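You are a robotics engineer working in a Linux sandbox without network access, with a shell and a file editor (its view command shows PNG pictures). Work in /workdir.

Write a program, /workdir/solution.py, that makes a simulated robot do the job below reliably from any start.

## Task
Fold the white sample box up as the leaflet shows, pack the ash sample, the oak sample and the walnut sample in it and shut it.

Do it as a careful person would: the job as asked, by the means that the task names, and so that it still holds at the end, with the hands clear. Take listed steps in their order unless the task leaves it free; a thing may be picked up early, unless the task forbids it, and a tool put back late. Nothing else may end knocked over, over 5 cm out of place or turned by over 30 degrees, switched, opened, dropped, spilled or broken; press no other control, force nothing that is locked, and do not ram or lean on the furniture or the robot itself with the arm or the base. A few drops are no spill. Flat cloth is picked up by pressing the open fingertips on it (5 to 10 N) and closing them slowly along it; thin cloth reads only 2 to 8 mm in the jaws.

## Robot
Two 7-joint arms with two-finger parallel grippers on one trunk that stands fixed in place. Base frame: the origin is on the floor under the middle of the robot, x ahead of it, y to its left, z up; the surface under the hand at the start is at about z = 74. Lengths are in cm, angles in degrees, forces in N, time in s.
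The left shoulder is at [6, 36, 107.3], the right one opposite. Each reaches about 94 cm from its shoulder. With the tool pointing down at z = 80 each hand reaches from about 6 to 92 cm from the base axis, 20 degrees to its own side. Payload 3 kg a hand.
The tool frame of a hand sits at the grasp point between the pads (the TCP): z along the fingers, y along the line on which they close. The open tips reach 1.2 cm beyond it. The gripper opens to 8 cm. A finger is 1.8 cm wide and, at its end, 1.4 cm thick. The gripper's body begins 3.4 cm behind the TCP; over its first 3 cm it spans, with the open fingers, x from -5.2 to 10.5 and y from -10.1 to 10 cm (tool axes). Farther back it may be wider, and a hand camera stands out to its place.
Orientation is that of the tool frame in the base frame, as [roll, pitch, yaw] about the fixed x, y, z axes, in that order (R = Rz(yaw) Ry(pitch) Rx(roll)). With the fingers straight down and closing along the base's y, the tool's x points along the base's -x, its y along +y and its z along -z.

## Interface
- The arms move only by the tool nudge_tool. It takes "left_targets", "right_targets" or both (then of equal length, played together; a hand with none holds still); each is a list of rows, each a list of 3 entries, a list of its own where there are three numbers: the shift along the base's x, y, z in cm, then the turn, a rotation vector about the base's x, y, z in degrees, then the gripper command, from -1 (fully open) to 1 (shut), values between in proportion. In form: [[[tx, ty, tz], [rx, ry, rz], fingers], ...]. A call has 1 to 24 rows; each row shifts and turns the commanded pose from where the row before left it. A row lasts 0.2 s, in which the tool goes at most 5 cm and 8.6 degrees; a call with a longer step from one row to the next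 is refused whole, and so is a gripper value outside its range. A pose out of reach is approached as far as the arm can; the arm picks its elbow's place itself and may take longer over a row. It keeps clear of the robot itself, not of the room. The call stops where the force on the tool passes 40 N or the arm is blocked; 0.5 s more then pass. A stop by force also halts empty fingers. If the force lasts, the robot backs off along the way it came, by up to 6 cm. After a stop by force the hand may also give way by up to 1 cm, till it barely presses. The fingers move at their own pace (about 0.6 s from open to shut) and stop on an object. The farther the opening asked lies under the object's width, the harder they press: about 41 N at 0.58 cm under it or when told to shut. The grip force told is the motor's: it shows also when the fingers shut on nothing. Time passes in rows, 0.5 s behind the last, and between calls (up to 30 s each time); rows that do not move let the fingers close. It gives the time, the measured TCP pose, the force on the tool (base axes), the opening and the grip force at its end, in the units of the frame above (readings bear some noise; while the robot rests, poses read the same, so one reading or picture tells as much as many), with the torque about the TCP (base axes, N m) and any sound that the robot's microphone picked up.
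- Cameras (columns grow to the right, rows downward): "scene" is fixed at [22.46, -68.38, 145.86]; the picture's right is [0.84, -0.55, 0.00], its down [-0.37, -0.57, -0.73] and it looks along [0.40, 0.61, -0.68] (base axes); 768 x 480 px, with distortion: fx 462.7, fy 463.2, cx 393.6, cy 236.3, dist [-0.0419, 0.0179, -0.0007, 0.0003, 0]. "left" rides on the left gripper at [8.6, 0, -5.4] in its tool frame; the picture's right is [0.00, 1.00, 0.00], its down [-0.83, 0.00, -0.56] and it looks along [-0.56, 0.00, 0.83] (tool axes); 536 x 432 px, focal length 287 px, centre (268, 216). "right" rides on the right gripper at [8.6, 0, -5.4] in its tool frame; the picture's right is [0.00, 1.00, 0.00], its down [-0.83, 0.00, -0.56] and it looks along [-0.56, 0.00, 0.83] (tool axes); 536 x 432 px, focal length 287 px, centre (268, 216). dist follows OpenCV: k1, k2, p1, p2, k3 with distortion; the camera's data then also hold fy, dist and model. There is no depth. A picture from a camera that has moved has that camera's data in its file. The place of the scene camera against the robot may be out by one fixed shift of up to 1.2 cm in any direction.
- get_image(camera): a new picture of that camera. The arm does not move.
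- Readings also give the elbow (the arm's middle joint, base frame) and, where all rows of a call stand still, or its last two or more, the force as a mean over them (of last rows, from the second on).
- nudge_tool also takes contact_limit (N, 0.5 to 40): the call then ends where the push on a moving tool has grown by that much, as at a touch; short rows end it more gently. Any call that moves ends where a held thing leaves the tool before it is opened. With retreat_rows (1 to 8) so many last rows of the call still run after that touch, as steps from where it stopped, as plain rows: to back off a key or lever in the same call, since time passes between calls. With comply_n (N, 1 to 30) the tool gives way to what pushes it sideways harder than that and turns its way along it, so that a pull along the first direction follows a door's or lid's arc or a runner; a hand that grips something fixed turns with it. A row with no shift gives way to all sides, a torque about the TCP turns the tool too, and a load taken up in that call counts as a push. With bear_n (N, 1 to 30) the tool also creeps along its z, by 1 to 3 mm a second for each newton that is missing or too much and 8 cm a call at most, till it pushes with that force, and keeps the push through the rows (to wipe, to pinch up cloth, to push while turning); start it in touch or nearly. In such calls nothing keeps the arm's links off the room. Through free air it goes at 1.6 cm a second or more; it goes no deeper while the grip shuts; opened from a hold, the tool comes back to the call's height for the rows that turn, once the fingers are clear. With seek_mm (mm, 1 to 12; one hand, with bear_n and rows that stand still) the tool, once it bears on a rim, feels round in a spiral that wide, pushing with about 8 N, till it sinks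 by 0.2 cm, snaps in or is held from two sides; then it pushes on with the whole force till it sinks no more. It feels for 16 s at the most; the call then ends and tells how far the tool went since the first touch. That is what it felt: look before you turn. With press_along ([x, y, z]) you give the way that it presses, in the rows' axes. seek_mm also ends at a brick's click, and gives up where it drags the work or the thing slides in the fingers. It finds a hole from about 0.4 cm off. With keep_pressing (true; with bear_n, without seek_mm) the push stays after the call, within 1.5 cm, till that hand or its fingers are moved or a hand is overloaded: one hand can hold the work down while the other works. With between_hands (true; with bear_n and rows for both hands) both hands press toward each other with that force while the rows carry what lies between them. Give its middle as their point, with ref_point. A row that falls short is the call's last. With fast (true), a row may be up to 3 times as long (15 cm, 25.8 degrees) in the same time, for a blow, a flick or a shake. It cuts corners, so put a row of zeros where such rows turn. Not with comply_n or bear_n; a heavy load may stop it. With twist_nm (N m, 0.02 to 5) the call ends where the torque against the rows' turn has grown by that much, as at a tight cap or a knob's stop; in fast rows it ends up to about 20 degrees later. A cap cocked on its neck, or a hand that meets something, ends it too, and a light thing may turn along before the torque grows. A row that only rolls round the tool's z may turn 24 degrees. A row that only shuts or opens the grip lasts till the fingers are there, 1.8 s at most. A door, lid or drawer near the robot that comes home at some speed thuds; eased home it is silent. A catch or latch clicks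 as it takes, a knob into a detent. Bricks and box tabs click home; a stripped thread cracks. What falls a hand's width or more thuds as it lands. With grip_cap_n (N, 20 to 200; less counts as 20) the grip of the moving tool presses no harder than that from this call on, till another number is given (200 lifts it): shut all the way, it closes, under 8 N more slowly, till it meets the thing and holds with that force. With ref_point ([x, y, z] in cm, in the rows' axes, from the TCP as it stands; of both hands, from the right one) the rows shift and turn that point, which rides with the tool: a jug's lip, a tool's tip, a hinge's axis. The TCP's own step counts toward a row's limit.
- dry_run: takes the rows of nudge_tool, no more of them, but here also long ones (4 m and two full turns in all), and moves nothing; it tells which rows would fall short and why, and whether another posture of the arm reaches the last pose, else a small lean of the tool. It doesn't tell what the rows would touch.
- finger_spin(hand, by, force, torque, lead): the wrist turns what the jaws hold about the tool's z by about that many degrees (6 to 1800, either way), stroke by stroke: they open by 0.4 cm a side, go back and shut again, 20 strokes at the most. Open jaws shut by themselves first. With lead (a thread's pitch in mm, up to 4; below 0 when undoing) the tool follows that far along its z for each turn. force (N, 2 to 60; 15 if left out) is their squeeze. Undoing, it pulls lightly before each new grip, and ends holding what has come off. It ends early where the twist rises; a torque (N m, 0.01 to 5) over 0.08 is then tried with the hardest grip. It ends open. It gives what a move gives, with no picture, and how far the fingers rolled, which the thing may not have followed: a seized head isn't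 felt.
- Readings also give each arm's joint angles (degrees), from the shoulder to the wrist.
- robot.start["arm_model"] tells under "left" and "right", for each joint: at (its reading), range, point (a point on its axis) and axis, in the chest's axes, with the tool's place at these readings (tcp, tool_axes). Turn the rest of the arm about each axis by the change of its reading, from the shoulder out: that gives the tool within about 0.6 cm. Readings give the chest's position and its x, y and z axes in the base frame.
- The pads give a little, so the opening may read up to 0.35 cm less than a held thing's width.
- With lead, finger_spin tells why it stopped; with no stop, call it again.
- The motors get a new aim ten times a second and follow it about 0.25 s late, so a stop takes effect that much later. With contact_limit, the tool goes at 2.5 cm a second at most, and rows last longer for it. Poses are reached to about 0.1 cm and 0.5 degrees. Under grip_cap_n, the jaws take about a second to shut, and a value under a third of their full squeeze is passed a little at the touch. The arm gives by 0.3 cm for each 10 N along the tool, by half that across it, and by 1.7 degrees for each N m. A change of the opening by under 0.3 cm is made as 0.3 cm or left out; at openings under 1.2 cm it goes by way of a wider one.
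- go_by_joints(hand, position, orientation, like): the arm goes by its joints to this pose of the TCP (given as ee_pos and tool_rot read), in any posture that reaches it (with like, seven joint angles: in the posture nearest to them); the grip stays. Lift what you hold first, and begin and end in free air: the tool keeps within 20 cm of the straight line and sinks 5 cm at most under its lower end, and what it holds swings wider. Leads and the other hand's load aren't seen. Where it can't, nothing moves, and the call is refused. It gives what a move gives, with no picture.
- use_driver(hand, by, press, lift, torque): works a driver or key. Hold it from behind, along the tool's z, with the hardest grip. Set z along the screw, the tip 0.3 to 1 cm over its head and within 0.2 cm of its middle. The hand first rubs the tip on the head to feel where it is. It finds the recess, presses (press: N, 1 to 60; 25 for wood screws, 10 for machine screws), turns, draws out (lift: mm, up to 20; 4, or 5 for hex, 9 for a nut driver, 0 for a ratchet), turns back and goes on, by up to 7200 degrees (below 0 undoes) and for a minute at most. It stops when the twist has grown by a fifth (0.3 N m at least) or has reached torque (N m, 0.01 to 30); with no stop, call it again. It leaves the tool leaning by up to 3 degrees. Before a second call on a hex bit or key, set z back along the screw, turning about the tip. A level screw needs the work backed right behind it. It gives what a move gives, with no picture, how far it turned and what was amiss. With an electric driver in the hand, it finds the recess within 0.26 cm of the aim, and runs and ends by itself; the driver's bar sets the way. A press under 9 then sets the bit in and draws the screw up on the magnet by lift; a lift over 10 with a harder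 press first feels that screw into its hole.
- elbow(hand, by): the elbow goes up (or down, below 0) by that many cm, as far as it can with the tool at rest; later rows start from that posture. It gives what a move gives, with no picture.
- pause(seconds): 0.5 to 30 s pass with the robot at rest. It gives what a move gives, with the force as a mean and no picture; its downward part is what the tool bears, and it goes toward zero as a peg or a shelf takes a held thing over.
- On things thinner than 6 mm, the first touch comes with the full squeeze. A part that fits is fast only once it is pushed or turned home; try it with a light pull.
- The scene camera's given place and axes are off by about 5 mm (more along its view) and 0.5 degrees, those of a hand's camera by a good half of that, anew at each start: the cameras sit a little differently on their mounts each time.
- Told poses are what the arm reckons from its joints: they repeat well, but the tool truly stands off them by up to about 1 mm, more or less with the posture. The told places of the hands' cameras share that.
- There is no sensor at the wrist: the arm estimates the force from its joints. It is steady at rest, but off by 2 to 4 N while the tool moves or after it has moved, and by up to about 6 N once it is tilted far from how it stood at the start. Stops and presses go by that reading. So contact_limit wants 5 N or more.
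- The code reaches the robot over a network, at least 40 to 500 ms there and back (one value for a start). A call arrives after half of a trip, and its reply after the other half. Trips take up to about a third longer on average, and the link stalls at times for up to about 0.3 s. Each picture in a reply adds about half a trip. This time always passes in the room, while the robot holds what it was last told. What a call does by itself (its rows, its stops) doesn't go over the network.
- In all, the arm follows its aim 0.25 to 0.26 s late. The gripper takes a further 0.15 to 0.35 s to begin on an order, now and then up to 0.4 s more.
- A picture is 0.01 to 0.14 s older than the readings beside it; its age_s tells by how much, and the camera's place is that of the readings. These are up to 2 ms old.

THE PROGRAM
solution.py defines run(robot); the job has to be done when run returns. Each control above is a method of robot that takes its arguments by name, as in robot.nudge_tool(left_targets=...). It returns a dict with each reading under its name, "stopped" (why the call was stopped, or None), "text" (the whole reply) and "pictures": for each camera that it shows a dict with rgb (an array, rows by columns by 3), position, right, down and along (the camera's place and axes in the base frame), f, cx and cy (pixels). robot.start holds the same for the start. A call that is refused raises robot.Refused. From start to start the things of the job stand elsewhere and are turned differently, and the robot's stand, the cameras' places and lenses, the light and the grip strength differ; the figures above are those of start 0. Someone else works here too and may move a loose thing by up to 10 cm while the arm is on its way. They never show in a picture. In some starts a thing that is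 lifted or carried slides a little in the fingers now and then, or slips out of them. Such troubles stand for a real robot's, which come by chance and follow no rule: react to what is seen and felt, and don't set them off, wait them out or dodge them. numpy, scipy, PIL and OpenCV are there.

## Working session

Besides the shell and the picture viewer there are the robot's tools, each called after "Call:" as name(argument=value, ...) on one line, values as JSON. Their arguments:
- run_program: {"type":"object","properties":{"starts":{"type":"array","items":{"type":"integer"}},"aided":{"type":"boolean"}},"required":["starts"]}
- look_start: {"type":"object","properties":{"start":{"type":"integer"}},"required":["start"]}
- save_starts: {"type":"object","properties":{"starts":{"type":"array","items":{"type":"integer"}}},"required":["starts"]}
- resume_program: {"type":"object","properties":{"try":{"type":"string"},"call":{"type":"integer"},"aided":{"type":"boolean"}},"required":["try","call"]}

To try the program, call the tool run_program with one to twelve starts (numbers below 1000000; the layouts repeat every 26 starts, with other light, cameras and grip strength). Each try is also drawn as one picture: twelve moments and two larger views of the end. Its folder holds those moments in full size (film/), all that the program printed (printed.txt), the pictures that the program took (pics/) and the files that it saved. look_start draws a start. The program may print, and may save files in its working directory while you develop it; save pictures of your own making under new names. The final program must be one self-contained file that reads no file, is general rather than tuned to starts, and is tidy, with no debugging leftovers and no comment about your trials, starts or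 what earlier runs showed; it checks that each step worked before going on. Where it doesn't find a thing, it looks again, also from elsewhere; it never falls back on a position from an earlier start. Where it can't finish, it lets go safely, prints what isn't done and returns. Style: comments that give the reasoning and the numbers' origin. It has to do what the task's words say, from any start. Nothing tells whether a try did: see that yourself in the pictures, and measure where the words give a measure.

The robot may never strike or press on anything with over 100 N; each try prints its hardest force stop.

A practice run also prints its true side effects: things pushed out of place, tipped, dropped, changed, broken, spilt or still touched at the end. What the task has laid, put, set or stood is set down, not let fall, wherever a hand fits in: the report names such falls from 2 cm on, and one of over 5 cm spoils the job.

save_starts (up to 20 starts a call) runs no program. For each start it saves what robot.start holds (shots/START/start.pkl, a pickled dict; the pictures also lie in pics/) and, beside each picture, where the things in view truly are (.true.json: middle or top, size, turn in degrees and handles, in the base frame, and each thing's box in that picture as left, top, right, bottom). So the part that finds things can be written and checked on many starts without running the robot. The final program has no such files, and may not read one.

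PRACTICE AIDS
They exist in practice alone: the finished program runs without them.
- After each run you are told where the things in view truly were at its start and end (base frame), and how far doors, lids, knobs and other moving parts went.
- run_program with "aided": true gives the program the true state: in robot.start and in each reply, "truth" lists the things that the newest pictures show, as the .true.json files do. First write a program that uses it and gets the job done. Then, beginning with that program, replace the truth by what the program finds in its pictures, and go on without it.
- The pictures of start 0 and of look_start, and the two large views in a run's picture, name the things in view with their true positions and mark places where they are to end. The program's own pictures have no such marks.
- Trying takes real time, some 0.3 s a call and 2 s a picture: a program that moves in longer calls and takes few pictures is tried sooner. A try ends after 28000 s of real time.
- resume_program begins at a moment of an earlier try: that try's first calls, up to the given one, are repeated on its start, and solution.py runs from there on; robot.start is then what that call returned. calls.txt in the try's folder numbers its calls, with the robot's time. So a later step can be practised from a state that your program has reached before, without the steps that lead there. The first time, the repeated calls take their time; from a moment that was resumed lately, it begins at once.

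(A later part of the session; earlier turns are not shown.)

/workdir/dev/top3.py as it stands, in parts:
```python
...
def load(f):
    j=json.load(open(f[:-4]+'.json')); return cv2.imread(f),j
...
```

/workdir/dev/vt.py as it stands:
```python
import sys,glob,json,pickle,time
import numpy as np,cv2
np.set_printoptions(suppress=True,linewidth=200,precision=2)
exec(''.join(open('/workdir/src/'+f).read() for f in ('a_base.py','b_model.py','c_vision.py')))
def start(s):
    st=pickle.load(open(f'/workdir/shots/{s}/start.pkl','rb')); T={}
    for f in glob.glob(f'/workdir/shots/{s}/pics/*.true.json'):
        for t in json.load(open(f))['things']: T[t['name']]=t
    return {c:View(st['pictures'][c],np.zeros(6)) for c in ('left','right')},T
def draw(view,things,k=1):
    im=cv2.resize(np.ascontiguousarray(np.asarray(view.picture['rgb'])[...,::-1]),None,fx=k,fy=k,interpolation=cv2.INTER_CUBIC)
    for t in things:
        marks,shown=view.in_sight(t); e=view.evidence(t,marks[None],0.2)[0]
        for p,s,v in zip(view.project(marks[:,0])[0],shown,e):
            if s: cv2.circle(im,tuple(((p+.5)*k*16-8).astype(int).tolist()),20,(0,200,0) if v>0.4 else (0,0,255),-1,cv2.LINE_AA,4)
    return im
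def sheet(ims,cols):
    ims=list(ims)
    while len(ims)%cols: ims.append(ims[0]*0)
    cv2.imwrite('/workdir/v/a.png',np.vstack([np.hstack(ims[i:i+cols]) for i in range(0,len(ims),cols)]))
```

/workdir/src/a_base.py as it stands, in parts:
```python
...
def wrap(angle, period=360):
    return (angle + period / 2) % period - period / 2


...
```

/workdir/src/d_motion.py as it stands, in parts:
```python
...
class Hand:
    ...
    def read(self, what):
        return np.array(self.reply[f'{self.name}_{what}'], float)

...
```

```bash
cd /workdir && cat dev/steps.py dev/motion.py dev/t1.py dev/showlog.py dev/mont.py
```

```text
def pad(hand_pose_R, out, opening=8.0):
    """tool offset of the lower edge of the pad that faces against `out`"""
    return vec(0, math.copysign(opening/2, hand_pose_R[:,1]@out), 1.2)

def travel(h, goal, opening=None, high=11):
    top=max(74+high, goal.p[2])
    way=[h.pose.at_height(max(top,h.pose.p[2]))] if h.pose.p[2]<top-0.1 else []
    if way: h.move(*way); h.pose=h.measured()
    if high>5 and np.linalg.norm(goal.at_height(top).p-h.pose.p)>6:
        h.swing(goal.at_height(top+2)+Y*(4 if h.name=='left' else -4))
    h.move(goal.at_height(top), opening=opening, step=2.5)
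    return h.move(goal)

def hold(g, h, x, y, yaw, lean, opening=8, n=26):
    goal=g.box.pose((x,y,0.3),yaw,lean)
    travel(h, goal+Z*1.3, opening)
    h.move(goal+Z*-1, step=0.3, contact_limit=8)
    h.bear(n,-Z,wait=8,keep=True)

def arc(out,L,a): return L*(out*cosd(a)+Z*sind(a))

def lift_edge(g,h,hinge,out,L,yaw,lean,upto,first=24,over=False):
    """hinge, out in box frame"""
    b=g.box; o=b.R@out
    lean=np.array(lean,float)+(12 if over else 2.5)*out[:2]
    ref=pad(b.pose((0,0,0),yaw,lean).R,o)
    P=lambda p: b.pose(p,yaw,lean,ref)
    edge=hinge+out*L
    travel(h,P(edge+out*0.6+Z*1.2),8)
    if over:
        h.move(P(edge+out*0.6-Z*0.9),step=0.5,contact_limit=8); a0=0
    else:
        h.move(P(edge+out*0.6-Z*0.8),step=0.2,contact_limit=5); p0=h.pose
        h.move(h.pose+o*-1.5,step=0.1,contact_limit=6); p=h.pose
        h.bear(14,-o,*[p+(arc(o,L,a)-o*L) for a in np.linspace(0,first,6)[1:]])
        h.move(h.pose+o*(0.8+L*(1-cosd(first))),p0+Z*0.15); a0=8
    h.move(h.pose+o*-2,step=0.2,contact_limit=6); p=h.pose
    h.bear(10,-o,*[p+(arc(o,L,a)-arc(o,L,a0)) for a in np.linspace(a0,50,8)[1:]],wait=4)
    g.info(h,'stage2')
    E=lambda a,off: P(hinge+Z*(0.15-0.8)+arc(out,L,a)+out*(0.15*sind(a)+off))
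    h.move(*[E(a,-0.2) for a in np.linspace(55,upto,3)],step=0.7)
    h.move(*[E(a,0.8) for a in np.linspace(upto,upto*0.45,4)],step=1.5)

def overfold(g,h,hinge,out,L,yaw,lean,rest,goal,wait=12,opening=8):
    b=g.box; o=b.R@out
    ref=pad(b.pose((0,0,0),yaw,lean).R,o,opening) if opening else None
    if ref is None:
        ref=vec(math.copysign(0.9,-b.pose((0,0,0),yaw,lean).R[:,0]@o),0,1.2)
    P=lambda p: b.pose(p,yaw,lean,ref)
    def E(a,off=0.0):
        if a<=90: return P(hinge+Z*(0.15-0.9)+arc(out,L,a)+out*(0.15*sind(a)+off))
        return P(hinge+Z*0.15+arc(out,L-0.9,a)+arc(out,0.15+off,a-90))
    travel(h,E(rest,1.0),opening)
    h.move(*[E(a) for a in np.linspace(rest,goal,12)],step=0.7)
    g.info(h,'over'); g.pause(wait); g.look('held')
    h.move(*[E(a,0.6) for a in np.linspace(goal,goal*0.55,6)],step=1.5)

def ear(g,h,sx,sy,goal=150,wait=4):
    b=g.box
    def E(f,off=0.0):
        d=vec(-sx*sind(f),sy*cosd(f),0); m=vec(sx*cosd(f),sy*sind(f),0)
        early=np.clip((105-f)/30,0,1)
        tip=vec(sx*9.25,sy*8.32,1.0+(1-early)*0.6)+d*4.2+m*(0.15+off+0.9*abs(cosd(f))+1.4*abs(sind(f)))
        return b.pose(tip,0,m[:2]*early*(8+9*abs(sind(f))))
    travel(h,E(0,1.5),0)
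    h.move(*[E(f) for f in np.linspace(0,goal,11)],step=1.3,contact_limit=15); g.info(h,'ear'); g.look('ear held',('scene',h.name)); g.pause(wait)
    h.move(*[E(f,0.5) for f in np.linspace(goal,105,4)],step=1.5)

def away(h,high=13):
    h.move(h.pose.at_height(74+high)); h.pose=h.measured()

def shove(g,h,at,out,goals,yaw,opening=0):
    half=(1.4 if abs(out[0]) else 0.9)
    P=lambda b,off: b.pose(at+out*(half+off),yaw)
    travel(h,P(g.box,1.2)+Z*1.0,opening,high=6)
    if h.move(P(g.box,1.2)+Z*-0.3,step=0.2,contact_limit=5): z=g.tipz
    else: z=g.tipz=h.pose.p[2]
    h.move(h.pose.at_height(z+0.03))
    h.move(*[P(b,0).at_height(z+0.03) for b in [g.box]+goals],step=0.6,contact_limit=12); g.info(h,'shoved')
    h.move(P(goals[-1],0.8).at_height(z+0.3)); away(h,9)

def swung(b,pivot,by):
    p=b.point((0,pivot,0)); c=p+rot(Z,by)@(b.c-p)
    return Box(c[0],c[1],b.turn+by)

def place(g,x,y):
    g.tipz=75.3; b=g.box
    for k in range(8):
        err=[x-b.point((0,v,0))[0] for v in (6,-26)]
        if max(map(abs,err))>1.0:
            i=int(abs(err[1])>abs(err[0])); v,piv=((6,-26),(-26,6))[i]; s=-np.sign(err[i])
            want=math.degrees(math.asin(np.clip((b.point((0,piv,0))[0]-x)/(v-piv),-0.8,0.8)))
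            by=want-b.turn
            h,yaw=((g.left,-90),(g.right,90))[i]
            shove(g,h,vec(s*(14.1,12.9)[i],v,0),s*X,[swung(b,piv,by*k) for k in np.linspace(0,1,7)[1:]],yaw)
            if i==0: h.move(Pose((50,30,90),-90))
        elif abs(y-b.c[1])>1.5:
            d=y-b.c[1]
            if d>0: shove(g,g.right,vec(0,-34.1,0),-Y,[Box(x,y,0)],90,8)
            else: shove(g,g.left,vec(0,19.15,0),Y,[Box(x,y,0)],-90,8)
        else: break
        g.look('shoved')

def sides(g):
    L,R=g.left,g.right
    travel(R,g.box.pose((8,-12,12),90,(0,-20)))
    hold(g,L,0,4.5,-90,(0,15))
    lift_edge(g,R,vec(9.15,-4.5,0),X,4.95,90,(0,-20),68); g.look('far up')
    lift_edge(g,R,vec(-9.15,-4.5,0),-X,4.95,90,(0,-15),68,over=True); g.look('near up')
    away(R)
    hold(g,L,0,16.6,-90,(0,15),n=20)
    for sx,k in ((1,'LS'),(-1,'RS')):
        overfold(g,R,vec(sx*9.15,3,0),sx*X,4.95,90,(0,-15),34,143); away(R); g.look('over')

def ears(g):
    L,R=g.left,g.right
    for sx in (1,-1): ear(g,R,sx,-1); away(R); g.look('back ear')
    away(L)
    hold(g,R,0,-19,90,(0,-10),n=18)
    for sx in (1,-1): ear(g,L,sx,1); away(L); g.look('front ear')

def pinch(g,h,x,y,yaw,lean,z=2.6,opening=4):
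    goal=g.box.pose((x,y,z),yaw,lean)
    travel(h,goal,opening)
    h.move(opening=0); h.move(goal+Z*-0.1); g.info(h,'pinch')

def prise(g,h,start,o,L,push,high):
    """start: pose with the pad 0.6 off the edge at table level"""
    h.move(start+Z*0.7); h.pose=h.measured()
    h.move(start+Z*-0.8,step=0.15,contact_limit=5); idle=h.read('wrist_force')@o
    h.move(h.pose+o*-2.4,step=0.1,contact_limit=6)
    h.bear(push,-o,wait=5); p=h.pose
    h.bear(push,-o,*[p+(Z*z-o*(L-math.sqrt(L*L-z*z))) for z in high*np.linspace(0,1,22)[1:]**1.2],wait=1)
    felt=h.read('wrist_force')@o-idle; g.info(h,'prise %.1f'%felt); g.look('',('scene',h.name))
    return felt>push*0.45

def front_up(g,h,x=-1,first=True):
    b=g.box; o=b.R@Y
    P=lambda y,z: b.pose((x,y,z),0,(0,2.5),(0,4,1.2))
    travel(h,P(19.5,0.7),8)
    if first: prise(g,h,P(19.5,0),o,5.3,15,4.0); h.move(P(19.5,3),step=1); g.look('set',('scene','left'))
    if not prise(g,h,P(19.5,0),o,8,9,4.0): raise RuntimeError
    E=lambda a,off=0: P(8.66+9.6*cosd(a)+off,9.6*sind(a)-0.9)
    h.move(*[E(a) for a in np.linspace(38,82,6)],step=0.6,contact_limit=18); g.info(h,'up'); g.look('',('scene','left'))
    g.pause(6)
    h.move(*[E(a,0.8) for a in np.linspace(80,35,5)],step=1.5); away(h,13); g.look('free',('scene','left'))
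    if g.a['FW']<10: raise RuntimeError

def roll(g,h,x=0,w=5.3,rest=42):
    b=g.box
    P=lambda y,z: b.pose((x,y,z),0,(0,0),(0,-w/2-1.4,1.2))
    E=lambda a,off=0: P(8.66+10.2*cosd(a)+off,10.2*sind(a)-1.2)
    travel(h,E(rest,2.0),w,high=13)
    h.move(*[E(a) for a in np.linspace(rest,88,7)],step=1.0,contact_limit=15); g.info(h,'up'); g.look('',('scene','left'))
    for y,z in ((7.0,8.4),(5.5,7.0),(4.3,5.4),(4.3,3.8),(4.3,2.3)):
        h.move(P(y,z),step=0.7,contact_limit=25); g.info(h,'over'); g.look('',('scene','left'))
    for o in (4,3,2):
        h.move(opening=o); g.info(h,'close'); g.look('',('scene','left'))


class Edge:
    """free edge of a panel and the hand that works it"""
    def __init__(s,g,h,hinge,out,L,yaw,lean,opening=8):
        s.g,s.h,s.hinge,s.out,s.L,s.yaw,s.lean,s.opening=g,h,vec(*hinge,0),out,L,yaw,np.array(lean,float),opening
    def P(s,p,tilt=0):
        b=s.g.box; lean=s.lean+tilt*s.out[:2]; R=b.pose((0,0,0),s.yaw,lean).R; o=b.R@s.out
        ref=pad(R,o,s.opening) if s.opening else vec(-math.copysign(0.9,R[:,0]@o),0,1.2)
        return b.pose(s.hinge+p,s.yaw,lean,ref)
    def E(s,a,off=0.0,tilt=2.5):
        if a<=90: return s.P(Z*(0.15-0.9)+arc(s.out,s.L,a)+s.out*(0.15*sind(a)+off),tilt)
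        return s.P(Z*0.15+arc(s.out,s.L-0.9,a)+arc(s.out,0.15+off,a-90),tilt)
    def prise(s,push,stages,tilt):
        g,h=s.g,s.h; o=g.box.R@s.out
        start=s.P(s.out*(s.L+0.6),tilt)
        travel(h,start+Z*0.8,s.opening,high=s.high); s.high=0
        if not h.move(start+Z*-0.9,step=0.15,contact_limit=5): h.move(h.pose+Z*-0.08)
        idle=h.read('wrist_force')@o
        h.bear(push,-o,wait=10); a0=0
        for a in stages:
            n=math.ceil(s.L*math.radians(a-a0)/(0.14 if a<=30 else 0.25)/(s.L/4.5)**0.6); p=h.pose+-arc(o,s.L,a0)
            h.bear(push,-o,*[p+arc(o,s.L,v) for v in np.linspace(a0,a,n+1)[1:]],wait=0); a0=a
            felt=h.read('wrist_force')@o-idle; g.info(h,'prise %d: %.1f'%(a,felt))
            if felt<0.4*push and push>12: return False
        return True
    def back(s,tilt):
        s.h.move(s.P(s.out*(s.L+0.6),tilt).at_height(s.h.pose.p[2]),step=1.5)
    def lift(s,over=False):
        s.high=11; tilt=10 if over else 2.5 if s.opening else 0
        if not over:
            for k in range(4):
                ok=s.prise(16+k,(15,29),tilt); s.back(tilt); s.g.look('nick',('scene',s.h.name))
                if ok: break
            else: raise RuntimeError
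        s.prise(10,(25,48),tilt)
        s.tilt=tilt
    def fold(s,start,goal,wait,tilt):
        g,h=s.g,s.h
        h.move(*[s.E(a,-0.1,s.tilt+(tilt-s.tilt)*k) for a,k in zip(np.linspace(start,goal,12),np.linspace(0,1,12))],step=0.7,contact_limit=20)
        g.info(h,'over'); g.pause(wait); g.look('held',('scene',h.name))
        h.move(*[s.E(a,0.6,tilt) for a in np.linspace(goal,goal*0.52,6)],step=1.5); away(h); g.look('rest',('scene',h.name))

def lid_flaps(g,wings=(1,-1)):
    L,R=g.left,g.right
    for sx in wings:
        hold(g,L,-1.3*sx,-16,-90,(0,10),opening=8,n=30)
        e=Edge(g,R,(sx*8.68,-25),sx*X,4.2,90,(0,-12)); e.lift(over=sx<0); e.fold(55,152,12,8)
    e=Edge(g,R,(0,-29.85),-Y,4.25,90,(0,0),0); e.lift(); e.fold(55,100,12,5)


def lid_point(a,s,n=0.0):
    """point s along the lid, n off its inner face, after a degrees of back wall + lid"""
    w=min(a,90)
    return vec(0,-8.66,0.15)+arc(-Y,4.89,w)+arc(-Y,s,a)+arc(-Y,n,a+90)


def back_up(g):
    L,R=g.left,g.right; b=g.box
    away(L); pinch(g,L,-9.15,4,-90,(0,18),z=2.6)
    W=lambda a: b.pose(lid_point(a,12.3,3.0)+X*8.55,90,(0,np.interp(a,(0,88),(-5,42))),(0,0,0.4))
    travel(R,W(0),3.2); R.move(opening=0,grip_cap_n=20); g.info(R,'wing')
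    R.move(*[W(a) for a in np.linspace(0,88,12)],step=1.0,contact_limit=15); g.info(R,'up'); g.look('lid',('scene','right')); g.pause(10)
    R.move(*[W(a) for a in np.linspace(88,55,5)],step=1.5); R.move(opening=3.2); R.move(R.pose+R.pose.R[:,2]*-7); g.look('free',('scene','right'))
    R.move(Pose(R.pose.p+vec(0,-8,6),90)); L.move(opening=3); away(L,12)

def pick(g,h,name):
    t=g.T[name+' sample']; yaw=t['yaw']%180-180
    goal=Pose((*t['centre'][:2],74+0.5+1.2),yaw)
    travel(h,goal+Z*2.5,6,high=9); h.move(goal,step=0.8,contact_limit=10)
    h.move(opening=0,grip_cap_n=200); g.info(h,'grip')
    return h.move(goal+Z*6,step=1.2)

def put(g,h,x,y):
    goal=g.box.pose((x,y,0.8),-90)
    if not h.move(goal+Z*6,step=2) or h.read('gripper_width')<3: return False
    h.move(goal+Z*2.2,step=1.5,contact_limit=12); h.move(goal+Z*-0.15,step=0.3,contact_limit=6); g.info(h,'put')
    h.move(opening=4.5); away(h,11); return True

def samples(g):
    print('      ',*['%s %s %d'%(n,g.box.local(t['centre']),round((t['yaw']-g.box.turn)%180)) for n in ('ash','oak','walnut') for t in [g.T.get(n+' sample')] if t])

def pack(g):
    L,R=g.left,g.right; b=g.box
    for n,x in (('ash',3.7),('oak',-3.7),('walnut',0)):
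        if x==0:
            travel(L,b.pose((0,-0.6,2.6),-90),0,high=8); L.move(b.pose((0,-0.6,0.8),-90),step=0.5,contact_limit=8); L.move(opening=4.8); L.move(opening=4); away(L,9)
            g.look('spread',('scene','left')); samples(g)
        for k in range(3):
            ok=pick(g,L,n) and put(g,L,x,-0.6); g.look(n,('scene','left')); samples(g)
            if ok: break

def closer(g,phi):
    """right hand: front fingertip on the lid, at the end the rear pad behind the back wall"""
    tilt=np.interp(phi,(0,24,60),(11,34,30)); s=np.interp(phi,(0,24,30,70,130),(9.1,9.0,9.0,14.0,15.0))
    return g.box.pose(lid_point(180-phi,s,-0.15),0,(0,-tilt),(0,5.4,1.2))

def tucker(g,phi,rel,s,off=0):
    p=lid_point(180-phi,16.3)+arc(-Y,s,180-phi+rel)+arc(-Y,0.15+off,90-phi+rel)
    return g.box.pose(p,-90,(0,25),(-0.9,0,1.2))

def shut(g):
    L,R=g.left,g.right; b=g.box
    stop=lambda y: b.pose((0,y,4.3),-90,(0,25),(-0.9,0,1.2))
    travel(L,stop(10.5),6); L.move(stop(8.9),step=0.3)
    rest=180-g.a.get('BW',45)-0.77*g.a.get('LID',0)
    travel(R,closer(g,rest)+Y*-3,8,high=24)
    R.move(*[closer(g,a) for a in np.linspace(rest,52,14)],step=1.0,contact_limit=20); g.info(R,'52'); g.look('',('scene','left'))
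    L.move(stop(14.5))
    R.move(*[closer(g,a) for a in np.linspace(52,24,8)],step=0.7,contact_limit=20); g.info(R,'24'); g.look('',('scene','left'))
    fl=g.a.get('FL',60)
    L.move(tucker(g,24,fl,3.4,1.5)+Y*3); L.move(tucker(g,24,fl,3.4,1.0))
    L.move(*[tucker(g,24,a,3.4) for a in np.linspace(fl,102,8)],step=0.4,contact_limit=15); g.info(L,'tuck'); g.look('',('scene','left'))
    for phi,s in ((20,3.4),(17,3.2),(14,2.6),(12,2.1)):
        R.move(closer(g,phi),step=0.4); L.move(tucker(g,phi,101,s),step=0.4); g.info(L,'down'); g.look('',('scene','left'))
    L.move(L.pose+vec(0,4,1),step=1); g.look('off',('scene','left'))
    R.move(*[closer(g,a) for a in np.linspace(12,0,5)],step=0.3,contact_limit=25); g.info(R,'0'); g.look('',('scene','left'))
    g.pause(15)
    R.move(R.pose+vec(0,-1,2),step=0.3); g.look('eased',('scene','left')); away(R,20); away(L,14); g.pause(10); g.look('free',('scene','left','right'))
import math
import numpy as np
import cv2
from scipy.spatial.transform import Rotation

X, Y, Z = np.eye(3)
DOWN = np.diag([-1.0, 1.0, -1.0])


def vec(*a):
    return np.array(a, float)


def unit(v):
    return np.asarray(v, float) / np.linalg.norm(v)


def sind(a):
    return np.sin(np.radians(a))


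def cosd(a):
    return np.cos(np.radians(a))


def rot(axis, degrees):
    return cv2.Rodrigues(unit(axis) * math.radians(degrees))[0]


class Pose:
    """A tool pose: place, turn about the upright, and the lean of the hand's body (degrees toward x and y)."""

    def __init__(self, p, yaw=0.0, lean=(0, 0)):
        self.p, self.yaw, self.lean = np.array(p, float), float(yaw), np.array(lean, float)[:2]

    @property
    def R(self):
        swing = cv2.Rodrigues(np.radians(vec(-self.lean[1], self.lean[0], 0)))[0]
        return swing @ rot(Z, self.yaw) @ DOWN

    def __add__(self, shift):
        return Pose(self.p + shift, self.yaw, self.lean)

    def at_height(self, z):
        return Pose((self.p[0], self.p[1], z), self.yaw, self.lean)

    def toward(self, other, k):
        return Pose(self.p + k * (other.p - self.p), self.yaw + k * (other.yaw - self.yaw),
                    self.lean + k * (other.lean - self.lean))

    @staticmethod
    def of(p, R, near_yaw):
        up = -R[:, 2]
        flat = math.hypot(up[0], up[1])
        lean = up[:2] * math.degrees(math.atan2(flat, up[2])) / max(flat, 1e-9)
        twist = Pose(p, 0, lean).R.T @ R
        yaw = -math.degrees(math.atan2(twist[1, 0], twist[0, 0]))
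        return Pose(p, near_yaw + (yaw - near_yaw + 180) % 360 - 180, lean)


class Hand:
    def __init__(self, rig, name, near_yaw=0):
        self.rig, self.name = rig, name
        self.pose = Pose((0, 0, 0), near_yaw)
        self.pose = self.measured()
        self.opening = self.read('gripper_width')
        if self.opening < 0.2: self.opening = 0

    def read(self, what):
        return np.array(self.rig.reply[f'{self.name}_{what}'], float)

    def measured(self):
        R = Rotation.from_euler('xyz', self.read('tool_rot'), degrees=True).as_matrix()
        return Pose.of(self.read('ee_pos'), R, self.pose.yaw)

    def rows(self, way, step, grip):
        rows, here = [], self.pose
        for goal in way:
            swing = math.hypot(goal.yaw - here.yaw, np.linalg.norm(goal.lean - here.lean))
            n = max(1, math.ceil(max(np.linalg.norm(goal.p - here.p) / step, swing / 7.5) - 1e-9))
            stops = [here.toward(goal, i / n) for i in range(n + 1)]
            for a, b in zip(stops, stops[1:]):
                turn = Rotation.from_matrix(b.R @ a.R.T).as_rotvec(degrees=True)
                rows.append([(b.p - a.p).tolist(), turn.tolist(), grip])
            here = goal
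        return rows

    def move(self, *way, step=4.0, opening=None, **options):
        if opening is not None:
            self.opening = opening
        way = way or (self.pose,)
        rows = self.rows(way, step, float(np.clip(1 - self.opening / 4, -1, 1)))
        free = True
        for i in range(0, len(rows), 24):
            reply = self.rig.call('nudge_tool', **{self.name + '_targets': rows[i:i + 24]}, **options)
            free = not reply['stopped'] and 'short by' not in reply['text']
            if not free:
                break
        self.pose = way[-1]
        if not free or 'bear_n' in options:
            self.pose = self.measured()
        return free

    def bear(self, newtons, along, *way, wait=6, keep=False):
        return self.move(*[self.pose] * wait, *way, bear_n=newtons, press_along=list(map(float, along)),
                         **({'keep_pressing': True} if keep else {}))

    def swing(self, goal):
        """by joints, elbow out"""
        side = -1 if self.name == 'left' else 1
        like = [-55, 55, 62, 135, -70, 42, 50 - side * goal.yaw]
        angles = Rotation.from_matrix(goal.R).as_euler('xyz', degrees=True)
        self.rig.call('go_by_joints', hand=self.name, position=goal.p.tolist(), orientation=angles.tolist(), like=like)
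        self.pose = goal
        self.pose = self.measured()
        print('     swing', self.name[0], self.read('joint angles').round(), round(self.rig.reply['t'], 1), self.pose.p - goal.p)
def run(robot):
    g=Rig(robot,(-90,90)); g.look('start'); L,R=g.left,g.right; b=g.box
    e=Edge(g,R,(0,-29.85),-Y,4.25,90,(0,0),0); e.tilt=0; e.fold(55,100,12,5)
    back_up(g); pack(g); shut(g)
import sys,glob,pickle; sys.path.insert(0,'dev')
from kin import *
np.set_printoptions(suppress=True,linewidth=250,precision=1)
run=sorted(glob.glob('runs/*'))[-1] if sys.argv[1]=='-' else glob.glob('runs/'+sys.argv[1]+'*')[0]
L=pickle.load(open(run+'/log.pkl','rb')); M=model()
a=int(sys.argv[2]) if len(sys.argv)>2 else 0; b=int(sys.argv[3]) if len(sys.argv)>3 else 9999
for i,l in enumerate(L,1):
    r=l['r']
    if not a<=i<=b or l['call'] in('get_image','dry_run'): continue
    q={h:np.radians(r[h+'_joint angles']) for h in M}
    d,u,v=gap(*[body(M[h],q[h],r[h+'_gripper_width']) for h in M])
    hs=[h for h in M if h+'_targets' in l['kw'] or l['kw'].get('hand')==h] or list(M)
    o='%d %.0f %s'%(i,r['t'],l['tag'])
    for h in hs:
        o+=' %s%s F%s w%.1f'%(h[0],np.array2string(np.array(r[h+'_ee_pos']),precision=2),np.array(r[h+'_wrist_force']),r[h+'_gripper_width'])
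        if 'q' in sys.argv: o+=' q%s'%np.degrees(q[h]).round().astype(int)
    print(o,'gap %.1f %s/%s'%(d,NAMES[u],NAMES[v]),'STOP' if r['stopped'] else '','LEANT' if 'leant' in r['text'] else '')
import cv2,glob,sys,numpy as np,os
# usage: mont.py run cam cols scale [crop l t r b] [sel i,j,..]
run=sorted(glob.glob('runs/*'))[-1] if sys.argv[1]=='-' else glob.glob('runs/'+sys.argv[1]+'*')[0]
cam,cols,sc=sys.argv[2],int(sys.argv[3]),float(sys.argv[4])
a=sys.argv[5:]
f=sorted(glob.glob(f'{run}/pics/*{cam}.png' if cam!='all' else f'{run}/pics/*.png'))
crop=None
if 'crop' in a: i=a.index('crop'); crop=list(map(int,a[i+1:i+5]))
if 'sel' in a:
    q=a[a.index('sel')+1]
    f=f[slice(*[int(x) if x else None for x in q.split(':')])] if ':' in q else [f[int(i)] for i in q.split(',')]
ims=[]
for x in f:
    im=cv2.imread(x)
    if crop: im=im[crop[1]:crop[3],crop[0]:crop[2]]
    im=cv2.resize(im,None,fx=sc,fy=sc,interpolation=cv2.INTER_CUBIC if sc>1 else cv2.INTER_AREA)
    cv2.putText(im,os.path.basename(x)[:-4],(3,14),0,.5,(0,0,255),1); ims.append(im)
H=max(i.shape[0] for i in ims);W=max(i.shape[1] for i in ims)
ims=[cv2.copyMakeBorder(i,0,H-i.shape[0],0,W-i.shape[1],0) for i in ims]
while len(ims)%cols: ims.append(ims[0]*0)
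cv2.imwrite('v/a.png',np.vstack([np.hstack(ims[i:i+cols]) for i in range(0,len(ims),cols)]))
print(run,len(f))
```

```bash
cd /workdir && ls runs/039*/ && ls runs/039*/pics | head -8 && ls runs/039*/pics | wc -l && cat runs/039*/pics/$(ls runs/039*/pics | grep left.json | head -1) && head -5 runs/039*/calls.txt | cut -c1-200 && python3 - <<'E'
import pickle,glob
L=pickle.load(open(glob.glob('/workdir/runs/039*')[0]+'/log.pkl','rb'))
print(len(L))
seen=set()
for l in L:
    if l['call'] not in seen or l['r'].get('stopped') and 'st' not in seen:
        seen.add(l['call']); 
        if l['r'].get('stopped'): seen.add('st')
        print(l['call'],list(l['r'].keys())); print(repr(l['r'].get('stopped')), repr(l['r']['text'][-300:]))
for l in L:
    if l['call']=='get_image':
        for t in l['r']['truth'][:40]: print(t)
        break
E
df -h /workdir | tail -1; du -sh runs
```

```text
calls.txt
film
film.png
log.pkl
pics
printed.txt
solution.py
332_scene.json
332_scene.png
335_scene.json
335_scene.png
336_right.json
336_right.png
339_scene.json
339_scene.png
84
{"position": [90.04, 22.45, 85.41], "right": [0.3089, -0.9511, 0.0012], "down": [-0.7876, -0.2551, 0.5608], "along": [-0.5332, -0.1741, -0.8279], "f": 287.3, "cx": 268.0, "cy": 216.0, "age_s": 0.035}1 0.1 s get_image
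2 4.5 s nudge_tool
3 5.4 s nudge_tool
4 7.5 s nudge_tool
5 8.3 s nudge_tool
139
get_image ['stopped', 'text', 'taken', 'truth']
None 'taken'
nudge_tool ['stopped', 'text', 't', 'left_ee_pos', 'left_tool_rot', 'left_wrist_force', 'left_still pressing with', 'left_wrist_torque', 'left_gripper_width', 'left_grasp_force', 'left_joint angles', 'left_elbow', 'right_ee_pos', 'right_tool_rot', 'right_wrist_force', 'right_wrist_torque', 'right_gripper_width', 'right_grasp_force', 'right_joint angles', 'right_elbow', "right joints allow a turn about the tool's z of", 'chest position', 'chest axes', 'truth']
None "rasp_force: 31.4\nright_joint angles: [-56.5, 28.3, 45.4, 146.7, -48.2, 20.1, -55.1]\nright_elbow: [22.0, -49.48, 132.38]\nright joints allow a turn about the tool's z of: [240.0, -170.0]\nchest position: [-0.04, 0.03, 107.28]\nchest axes: [[1.0, 0.0, 0.0005], [0.0, 1.0, -0.0003], [-0.0005, 0.0003, 1.0]]"
pause ['stopped', 'text', 't', 'left_ee_pos', 'left_tool_rot', 'left_wrist_force', 'left_mean force', 'left_still pressing with', 'left_wrist_torque', 'left_gripper_width', 'left_grasp_force', 'left_joint angles', 'left_elbow', 'right_ee_pos', 'right_tool_rot', 'right_wrist_force', 'right_mean force', 'right_wrist_torque', 'right_gripper_width', 'right_grasp_force', 'right_joint angles', 'right_elbow', 'chest position', 'chest axes', 'truth']
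None 'ist_torque: [-0.25, -0.39, -0.2]\nright_gripper_width: 0.0\nright_grasp_force: 31.4\nright_joint angles: [-56.7, 28.3, 45.5, 146.8, -48.2, 20.1, -55.2]\nright_elbow: [21.89, -49.51, 132.4]\nchest position: [-0.04, 0.03, 107.28]\nchest axes: [[1.0, 0.0, 0.0005], [0.0, 1.0, -0.0002], [-0.0005, 0.0002, 1.0]]'
go_by_joints ['stopped', 'text', 't', 'left_ee_pos', 'left_tool_rot', 'left_wrist_force', 'left_wrist_torque', 'left_gripper_width', 'left_grasp_force', 'left_joint angles', 'left_elbow', 'right_ee_pos', 'right_tool_rot', 'right_wrist_force', 'right_wrist_torque', 'right_gripper_width', 'right_grasp_force', 'right_joint angles', 'right_elbow', 'chest position', 'chest axes', 'truth']
None 'torque: [0.03, 0.03, -0.2]\nright_gripper_width: 0.0\nright_grasp_force: 31.7\nright_joint angles: [-91.1, 18.1, 79.8, 150.7, -26.6, 29.6, -75.1]\nright_elbow: [13.9, -47.31, 136.91]\nchest position: [-0.0, 0.01, 107.28]\nchest axes: [[1.0, 0.0002, 0.0001], [-0.0002, 1.0, 0.0001], [-0.0001, -0.0001, 1.0]]'
nudge_tool ['stopped', 'text', 't', 'left_ee_pos', 'left_tool_rot', 'left_wrist_force', 'left_wrist_torque', 'left_gripper_width', 'left_grasp_force', 'left_joint angles', 'left_elbow', 'right_ee_pos', 'right_tool_rot', 'right_wrist_force', 'right_wrist_torque', 'right_gripper_width', 'right_grasp_force', 'right_joint angles', 'right_elbow', "left joints allow a turn about the tool's z of", 'chest position', 'chest axes', 'stopped in row 4 (left hand)', 'truth']
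'stopped in row 4 (left hand): the held thing left the tool; the commanded pose is now the measured one' "18.1, -51.1, 133.6]\nleft joints allow a turn about the tool's z of: [70.0, -280.0]\nchest position: [-0.0, -0.0, 107.28]\nchest axes: [[1.0, 0.0, 0.0001], [0.0, 1.0, 0.0001], [-0.0001, -0.0001, 1.0]]\nstopped in row 4 (left hand): the held thing left the tool; the commanded pose is now the measured one"
{'name': 'white sample box', 'centre': [49.8, -5.3, 74.2], 'size': [18.3, 17.3, 0.3], 'yaw': 177.0, 'tilt': 0, 'foot_top_z': [74.0, 74.3]}
{'name': 'ash sample', 'centre': [82.0, 19.7, 74.8], 'size': [11.0, 4.0, 1.7], 'yaw': 18.0, 'tilt': 0, 'foot_top_z': [74.0, 75.7]}
{'name': 'white sample box inside', 'top': [49.8, -5.5, 74.3], 'size': [15.6, 13.6], 'yaw': 177.0}
{'name': 'oak sample', 'centre': [59.0, 27.0, 74.8], 'size': [11.0, 4.0, 1.7], 'yaw': -86.0, 'tilt': 0, 'foot_top_z': [74.0, 75.7]}
{'name': 'walnut sample', 'centre': [70.5, 22.2, 74.8], 'size': [11.0, 4.0, 1.7], 'yaw': -104.0, 'tilt': 0, 'foot_top_z': [74.0, 75.7]}
{'name': 'white sample box lid flap', 'centre': [48.3, -36.2, 75.9], 'handles': [[48.3, -36.9, 77.0]], 'moves': 'turns', 'axis': [-1.0, 0.05, 0.0], 'pivot': [48.4, -35.1, 74.1], 'now': 58.5, 'shut_open': [90.0, 0.0]}
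{'name': 'white sample box back wall', 'centre': [49.3, -16.4, 74.1], 'moves': 'turns', 'axis': [-1.0, 0.05, 0.0], 'pivot': [49.4, -14.0, 74.2], 'now': -0.2, 'shut_open': [90.0, 0.0]}
{'name': 'white sample box lid', 'centre': [48.8, -27.0, 74.1], 'moves': 'turns', 'axis': [-1.0, 0.05, 0.0], 'pivot': [49.1, -18.8, 74.1], 'now': 0.2, 'shut_open': [90.0, 0.0]}
{'name': 'white sample box left back ear', 'centre': [55.8, -14.1, 76.7], 'handles': [[53.7, -14.1, 75.7]], 'moves': 'turns', 'axis': [-0.02, 0.0, -1.0], 'pivot': [58.6, -14.1, 76.7], 'now': 86.5, 'shut_open': [90.0, 0.0]}
{'name': 'white sample box left lid wing', 'centre': [57.1, -27.7, 76.0], 'handles': [[56.8, -28.8, 77.4]], 'moves': 'turns', 'axis': [-0.05, -1.0, 0.0], 'pivot': [57.4, -27.4, 74.1], 'now': 99.5, 'shut_open': [90.0, 0.0]}
{'name': 'white sample box right back ear', 'centre': [42.9, -13.6, 76.7], 'handles': [[45.0, -13.8, 76.3]], 'moves': 'turns', 'axis': [-0.02, 0.0, 1.0], 'pivot': [40.2, -13.2, 76.7], 'now': 85.0, 'shut_open': [90.0, 0.0]}
{'name': 'white sample box right lid wing', 'centre': [40.1, -26.9, 76.0], 'handles': [[40.0, -28.0, 77.4]], 'moves': 'turns', 'axis': [0.05, 1.0, 0.0], 'pivot': [40.1, -26.6, 74.1], 'now': 90.4, 'shut_open': [90.0, 0.0]}
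{'name': 'white sample box left side', 'centre': [59.0, -5.7, 76.6], 'moves': 'turns', 'axis': [-0.05, -1.0, 0.0], 'pivot': [58.9, -5.7, 74.1], 'now': 88.7, 'shut_open': [90.0, 0.0]}
{'name': 'white sample box right side', 'centre': [40.6, -4.9, 76.6], 'moves': 'turns', 'axis': [0.05, 1.0, 0.0], 'pivot': [40.7, -4.9, 74.2], 'now': 88.7, 'shut_open': [90.0, 0.0]}
{'name': 'white sample box wall top', 'centre': [50.2, 3.0, 79.1], 'moves': 'turns', 'axis': [1.0, -0.05, 0.0], 'pivot': [50.2, 3.4, 79.1], 'now': 79.4, 'shut_open': [90.0, 0.0]}
{'name': 'white sample box front wall', 'centre': [50.2, 3.4, 76.6], 'moves': 'turns', 'axis': [1.0, -0.05, 0.0], 'pivot': [50.2, 3.3, 74.2], 'now': 89.5, 'shut_open': [90.0, 0.0]}
/dev/vda        252G  1.9G   80G   3% /
398M	runs
```

```bash
cd /workdir && cat > /tmp/q.py <<'E'
exec(open('/workdir/dev/vt.py').read())
for s in range(26):
    v,T=start(s)
    if s==0: print({k:t for k,t in T.items() if 'box ' not in k})
    b=T['white sample box']; lf=[t for k,t in T.items() if 'eaflet' in k]
    print(s,'box',b['centre'][:2],round(wrap(b['yaw']-180)),[(k[0],t['centre'][:2],round(t['yaw']%180)) for k,t in T.items() if k.endswith(' sample')],[(t['centre'],t.get('yaw')) for t in lf],[k for k in T if 'sample' not in k and 'eaflet' not in k])
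E
python3 /tmp/q.py; cat dev/top3.py
```

```text
{'white sample box': {'name': 'white sample box', 'centre': [65.9, -13.1, 74.1], 'size': [18.3, 17.3, 0.3], 'yaw': 166.0, 'tilt': 0, 'foot_top_z': [74.0, 74.3], 'box': [0, 143, 56, 264]}, 'ash sample': {'name': 'ash sample', 'centre': [54.9, 17.3, 74.8], 'size': [11.0, 4.0, 1.7], 'yaw': -93.0, 'tilt': 0, 'foot_top_z': [74.0, 75.7], 'box': [136, 87, 250, 136]}, 'oak sample': {'name': 'oak sample', 'centre': [68.1, 15.6, 74.8], 'size': [11.0, 4.0, 1.7], 'yaw': -70.0, 'tilt': 0, 'foot_top_z': [74.0, 75.7], 'box': [151, 189, 243, 243]}, 'walnut sample': {'name': 'walnut sample', 'centre': [89.3, 14.6, 74.8], 'size': [11.0, 4.0, 1.7], 'yaw': -94.0, 'tilt': 0, 'foot_top_z': [74.0, 75.7], 'box': [174, 307, 242, 332]}}
0 box [65.9, -13.1] -14 [('a', [54.9, 17.3], 87), ('o', [68.1, 15.6], 110), ('w', [89.3, 14.6], 86)] [] []
1 box [66.2, -1.2] -47 [('a', [46.1, 34.1], 96), ('o', [53.5, 22.4], 163), ('w', [83.2, 24.0], 80)] [] []
2 box [61.4, -13.2] -18 [('a', [53.7, 20.1], 124), ('o', [69.7, 24.7], 107), ('w', [78.5, 8.8], 56)] [] []
3 box [62.6, -19.1] 1 [('a', [60.1, 8.2], 53), ('o', [59.4, 17.9], 5), ('w', [76.0, 12.8], 106)] [] []
4 box [62.4, -9.8] -30 [('a', [54.0, 33.5], 20), ('o', [59.6, 21.6], 41), ('w', [81.2, 23.9], 8)] [([96.2, -8.0, 87.3], -79.0)] []
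5 box [67.9, -18.3] -24 [('a', [53.1, 13.0], 130), ('o', [81.3, 12.6], 79), ('w', [66.7, 14.4], 23)] [] []
6 box [62.7, -19.0] 0 [('a', [53.1, 11.3], 50), ('o', [63.4, 10.4], 90), ('w', [82.8, 11.3], 53)] [] []
7 box [69.6, -23.3] -20 [('a', [61.8, 9.0], 109), ('o', [70.9, 9.3], 107), ('w', [82.1, 1.1], 125)] [] []
8 box [71.3, -13.1] 9 [('a', [67.2, 24.8], 87), ('o', [59.1, 7.8], 23), ('w', [84.0, 17.2], 26)] [] []
9 box [68.7, -14.1] 10 [('a', [55.2, 11.0], 63), ('o', [64.1, 13.9], 94), ('w', [78.1, 18.4], 133)] [] []
10 box [52.4, -2.3] -16 [('a', [82.0, 19.7], 18), ('o', [59.0, 27.0], 94), ('w', [70.5, 22.2], 76)] [] []
11 box [64.1, -5.2] 13 [('a', [46.1, 19.8], 158), ('o', [61.7, 24.7], 15), ('w', [71.5, 21.6], 89)] [] []
12 box [70.9, -8.8] 8 [('a', [63.4, 22.0], 91), ('o', [72.1, 20.5], 115), ('w', [83.9, 24.3], 27)] [] []
13 box [68.7, -22.4] -5 [('a', [59.7, 19.5], 152), ('o', [49.5, 5.2], 2), ('w', [81.6, 16.2], 167)] [] []
14 box [61.2, -22.4] -20 [('a', [62.7, 10.7], 91), ('o', [47.7, 3.3], 76), ('w', [77.9, 3.8], 92)] [] []
15 box [67.1, -4.6] 7 [('a', [63.9, 26.2], 85), ('o', [75.8, 23.6], 16), ('w', [89.9, 9.2], 140)] [] []
16 box [62.7, -13.7] -12 [('a', [56.4, 14.8], 132), ('o', [74.1, 15.2], 157), ('w', [75.0, 28.7], 157)] [] []
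17 box [66.1, -19.1] 21 [('a', [56.6, 6.2], 153), ('o', [69.7, 9.7], 0), ('w', [87.4, 4.3], 91)] [] []
18 box [70.2, -5.5] 17 [('a', [62.6, 22.2], 89), ('o', [70.3, 26.2], 90), ('w', [92.1, 29.4], 61)] [] []
19 box [67.7, -22.8] -29 [('a', [61.0, 5.8], 178), ('o', [63.8, 29.5], 38), ('w', [85.0, 20.1], 24)] [] []
20 box [65.9, -14.5] -28 [('a', [55.5, 10.3], 7), ('o', [67.8, 16.5], 54), ('w', [81.9, 12.5], 33)] [] []
21 box [65.9, -15.5] -11 [('a', [66.1, 10.0], 2), ('o', [68.9, 20.9], 81), ('w', [80.6, 6.8], 118)] [] []
22 box [68.2, -22.3] -11 [('a', [63.0, 11.9], 37), ('o', [90.8, 20.0], 119), ('w', [78.6, 1.3], 148)] [] []
23 box [68.0, -24.0] 14 [('a', [65.9, 11.1], 49), ('o', [74.9, 10.6], 86), ('w', [54.1, 3.4], 69)] [] []
24 box [61.1, -23.8] -27 [('a', [69.8, 3.0], 43), ('o', [53.2, 10.7], 95), ('w', [85.3, 11.9], 30)] [] []
25 box [65.9, -24.8] -26 [('a', [52.3, 1.1], 73), ('o', [65.3, 5.8], 80), ('w', [80.0, 0.3], 47)] [] []
import cv2,glob,json,numpy as np,sys
def load(f):
    j=json.load(open(f[:-4]+'.json')); return cv2.imread(f),j
def rect(f,x0,x1,y0,y1,k,z=74.0):
    im,j=load(f)
    xs,ys=np.meshgrid(np.arange(x1,x0,-1/k),np.arange(y1,y0,-1/k),indexing='ij')
    P=np.stack([xs,ys,xs*0+z],-1)-j['position']
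    c=P@np.array([j['right'],j['down'],j['along']]).T
    u=c[...,0]/c[...,2]; v=c[...,1]/c[...,2]
    if 'dist' in j and j['dist']:
        d=j['dist']; r=u*u+v*v; g=1+d[0]*r+d[1]*r*r; u,v=u*g,v*g
    return cv2.remap(im,(u*j['f']+j['cx']).astype('f4'),(v*j.get('fy',j['f'])+j['cy']).astype('f4'),cv2.INTER_LINEAR)
if __name__=='__main__':
    ims=[]
    for s in map(int,sys.argv[1:]):
        k=4
        a=rect(glob.glob(f'shots/{s}/pics/*left.png')[0],35,105,-60,65,k); b=rect(glob.glob(f'shots/{s}/pics/*right.png')[0],35,105,-60,65,k)
        import pickle; st=pickle.load(open(f'shots/{s}/start.pkl','rb')); m=int((65-(st['left_ee_pos'][1]+st['right_ee_pos'][1])/2)*k)
        im=np.hstack([a[:,:m],b[:,m:]])
        for x in range(40,105,10): cv2.line(im,(0,(105-x)*k),(500,(105-x)*k),(255,0,0),1); cv2.putText(im,str(x),(0,(105-x)*k),0,.35,(255,255,255))
        for y in range(-60,65,20): cv2.line(im,((65-y)*k,0),((65-y)*k,280),(255,0,0),1); cv2.putText(im,str(y),((65-y)*k,278),0,.35,(255,255,255))
        cv2.putText(im,str(s),(25,20),0,0.7,(0,255,255),2); ims.append(im)
    while len(ims)%4: ims.append(ims[0]*0)
    cv2.imwrite('v/a.png',np.vstack([np.hstack(ims[i:i+4]) for i in range(0,len(ims),4)]))
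```

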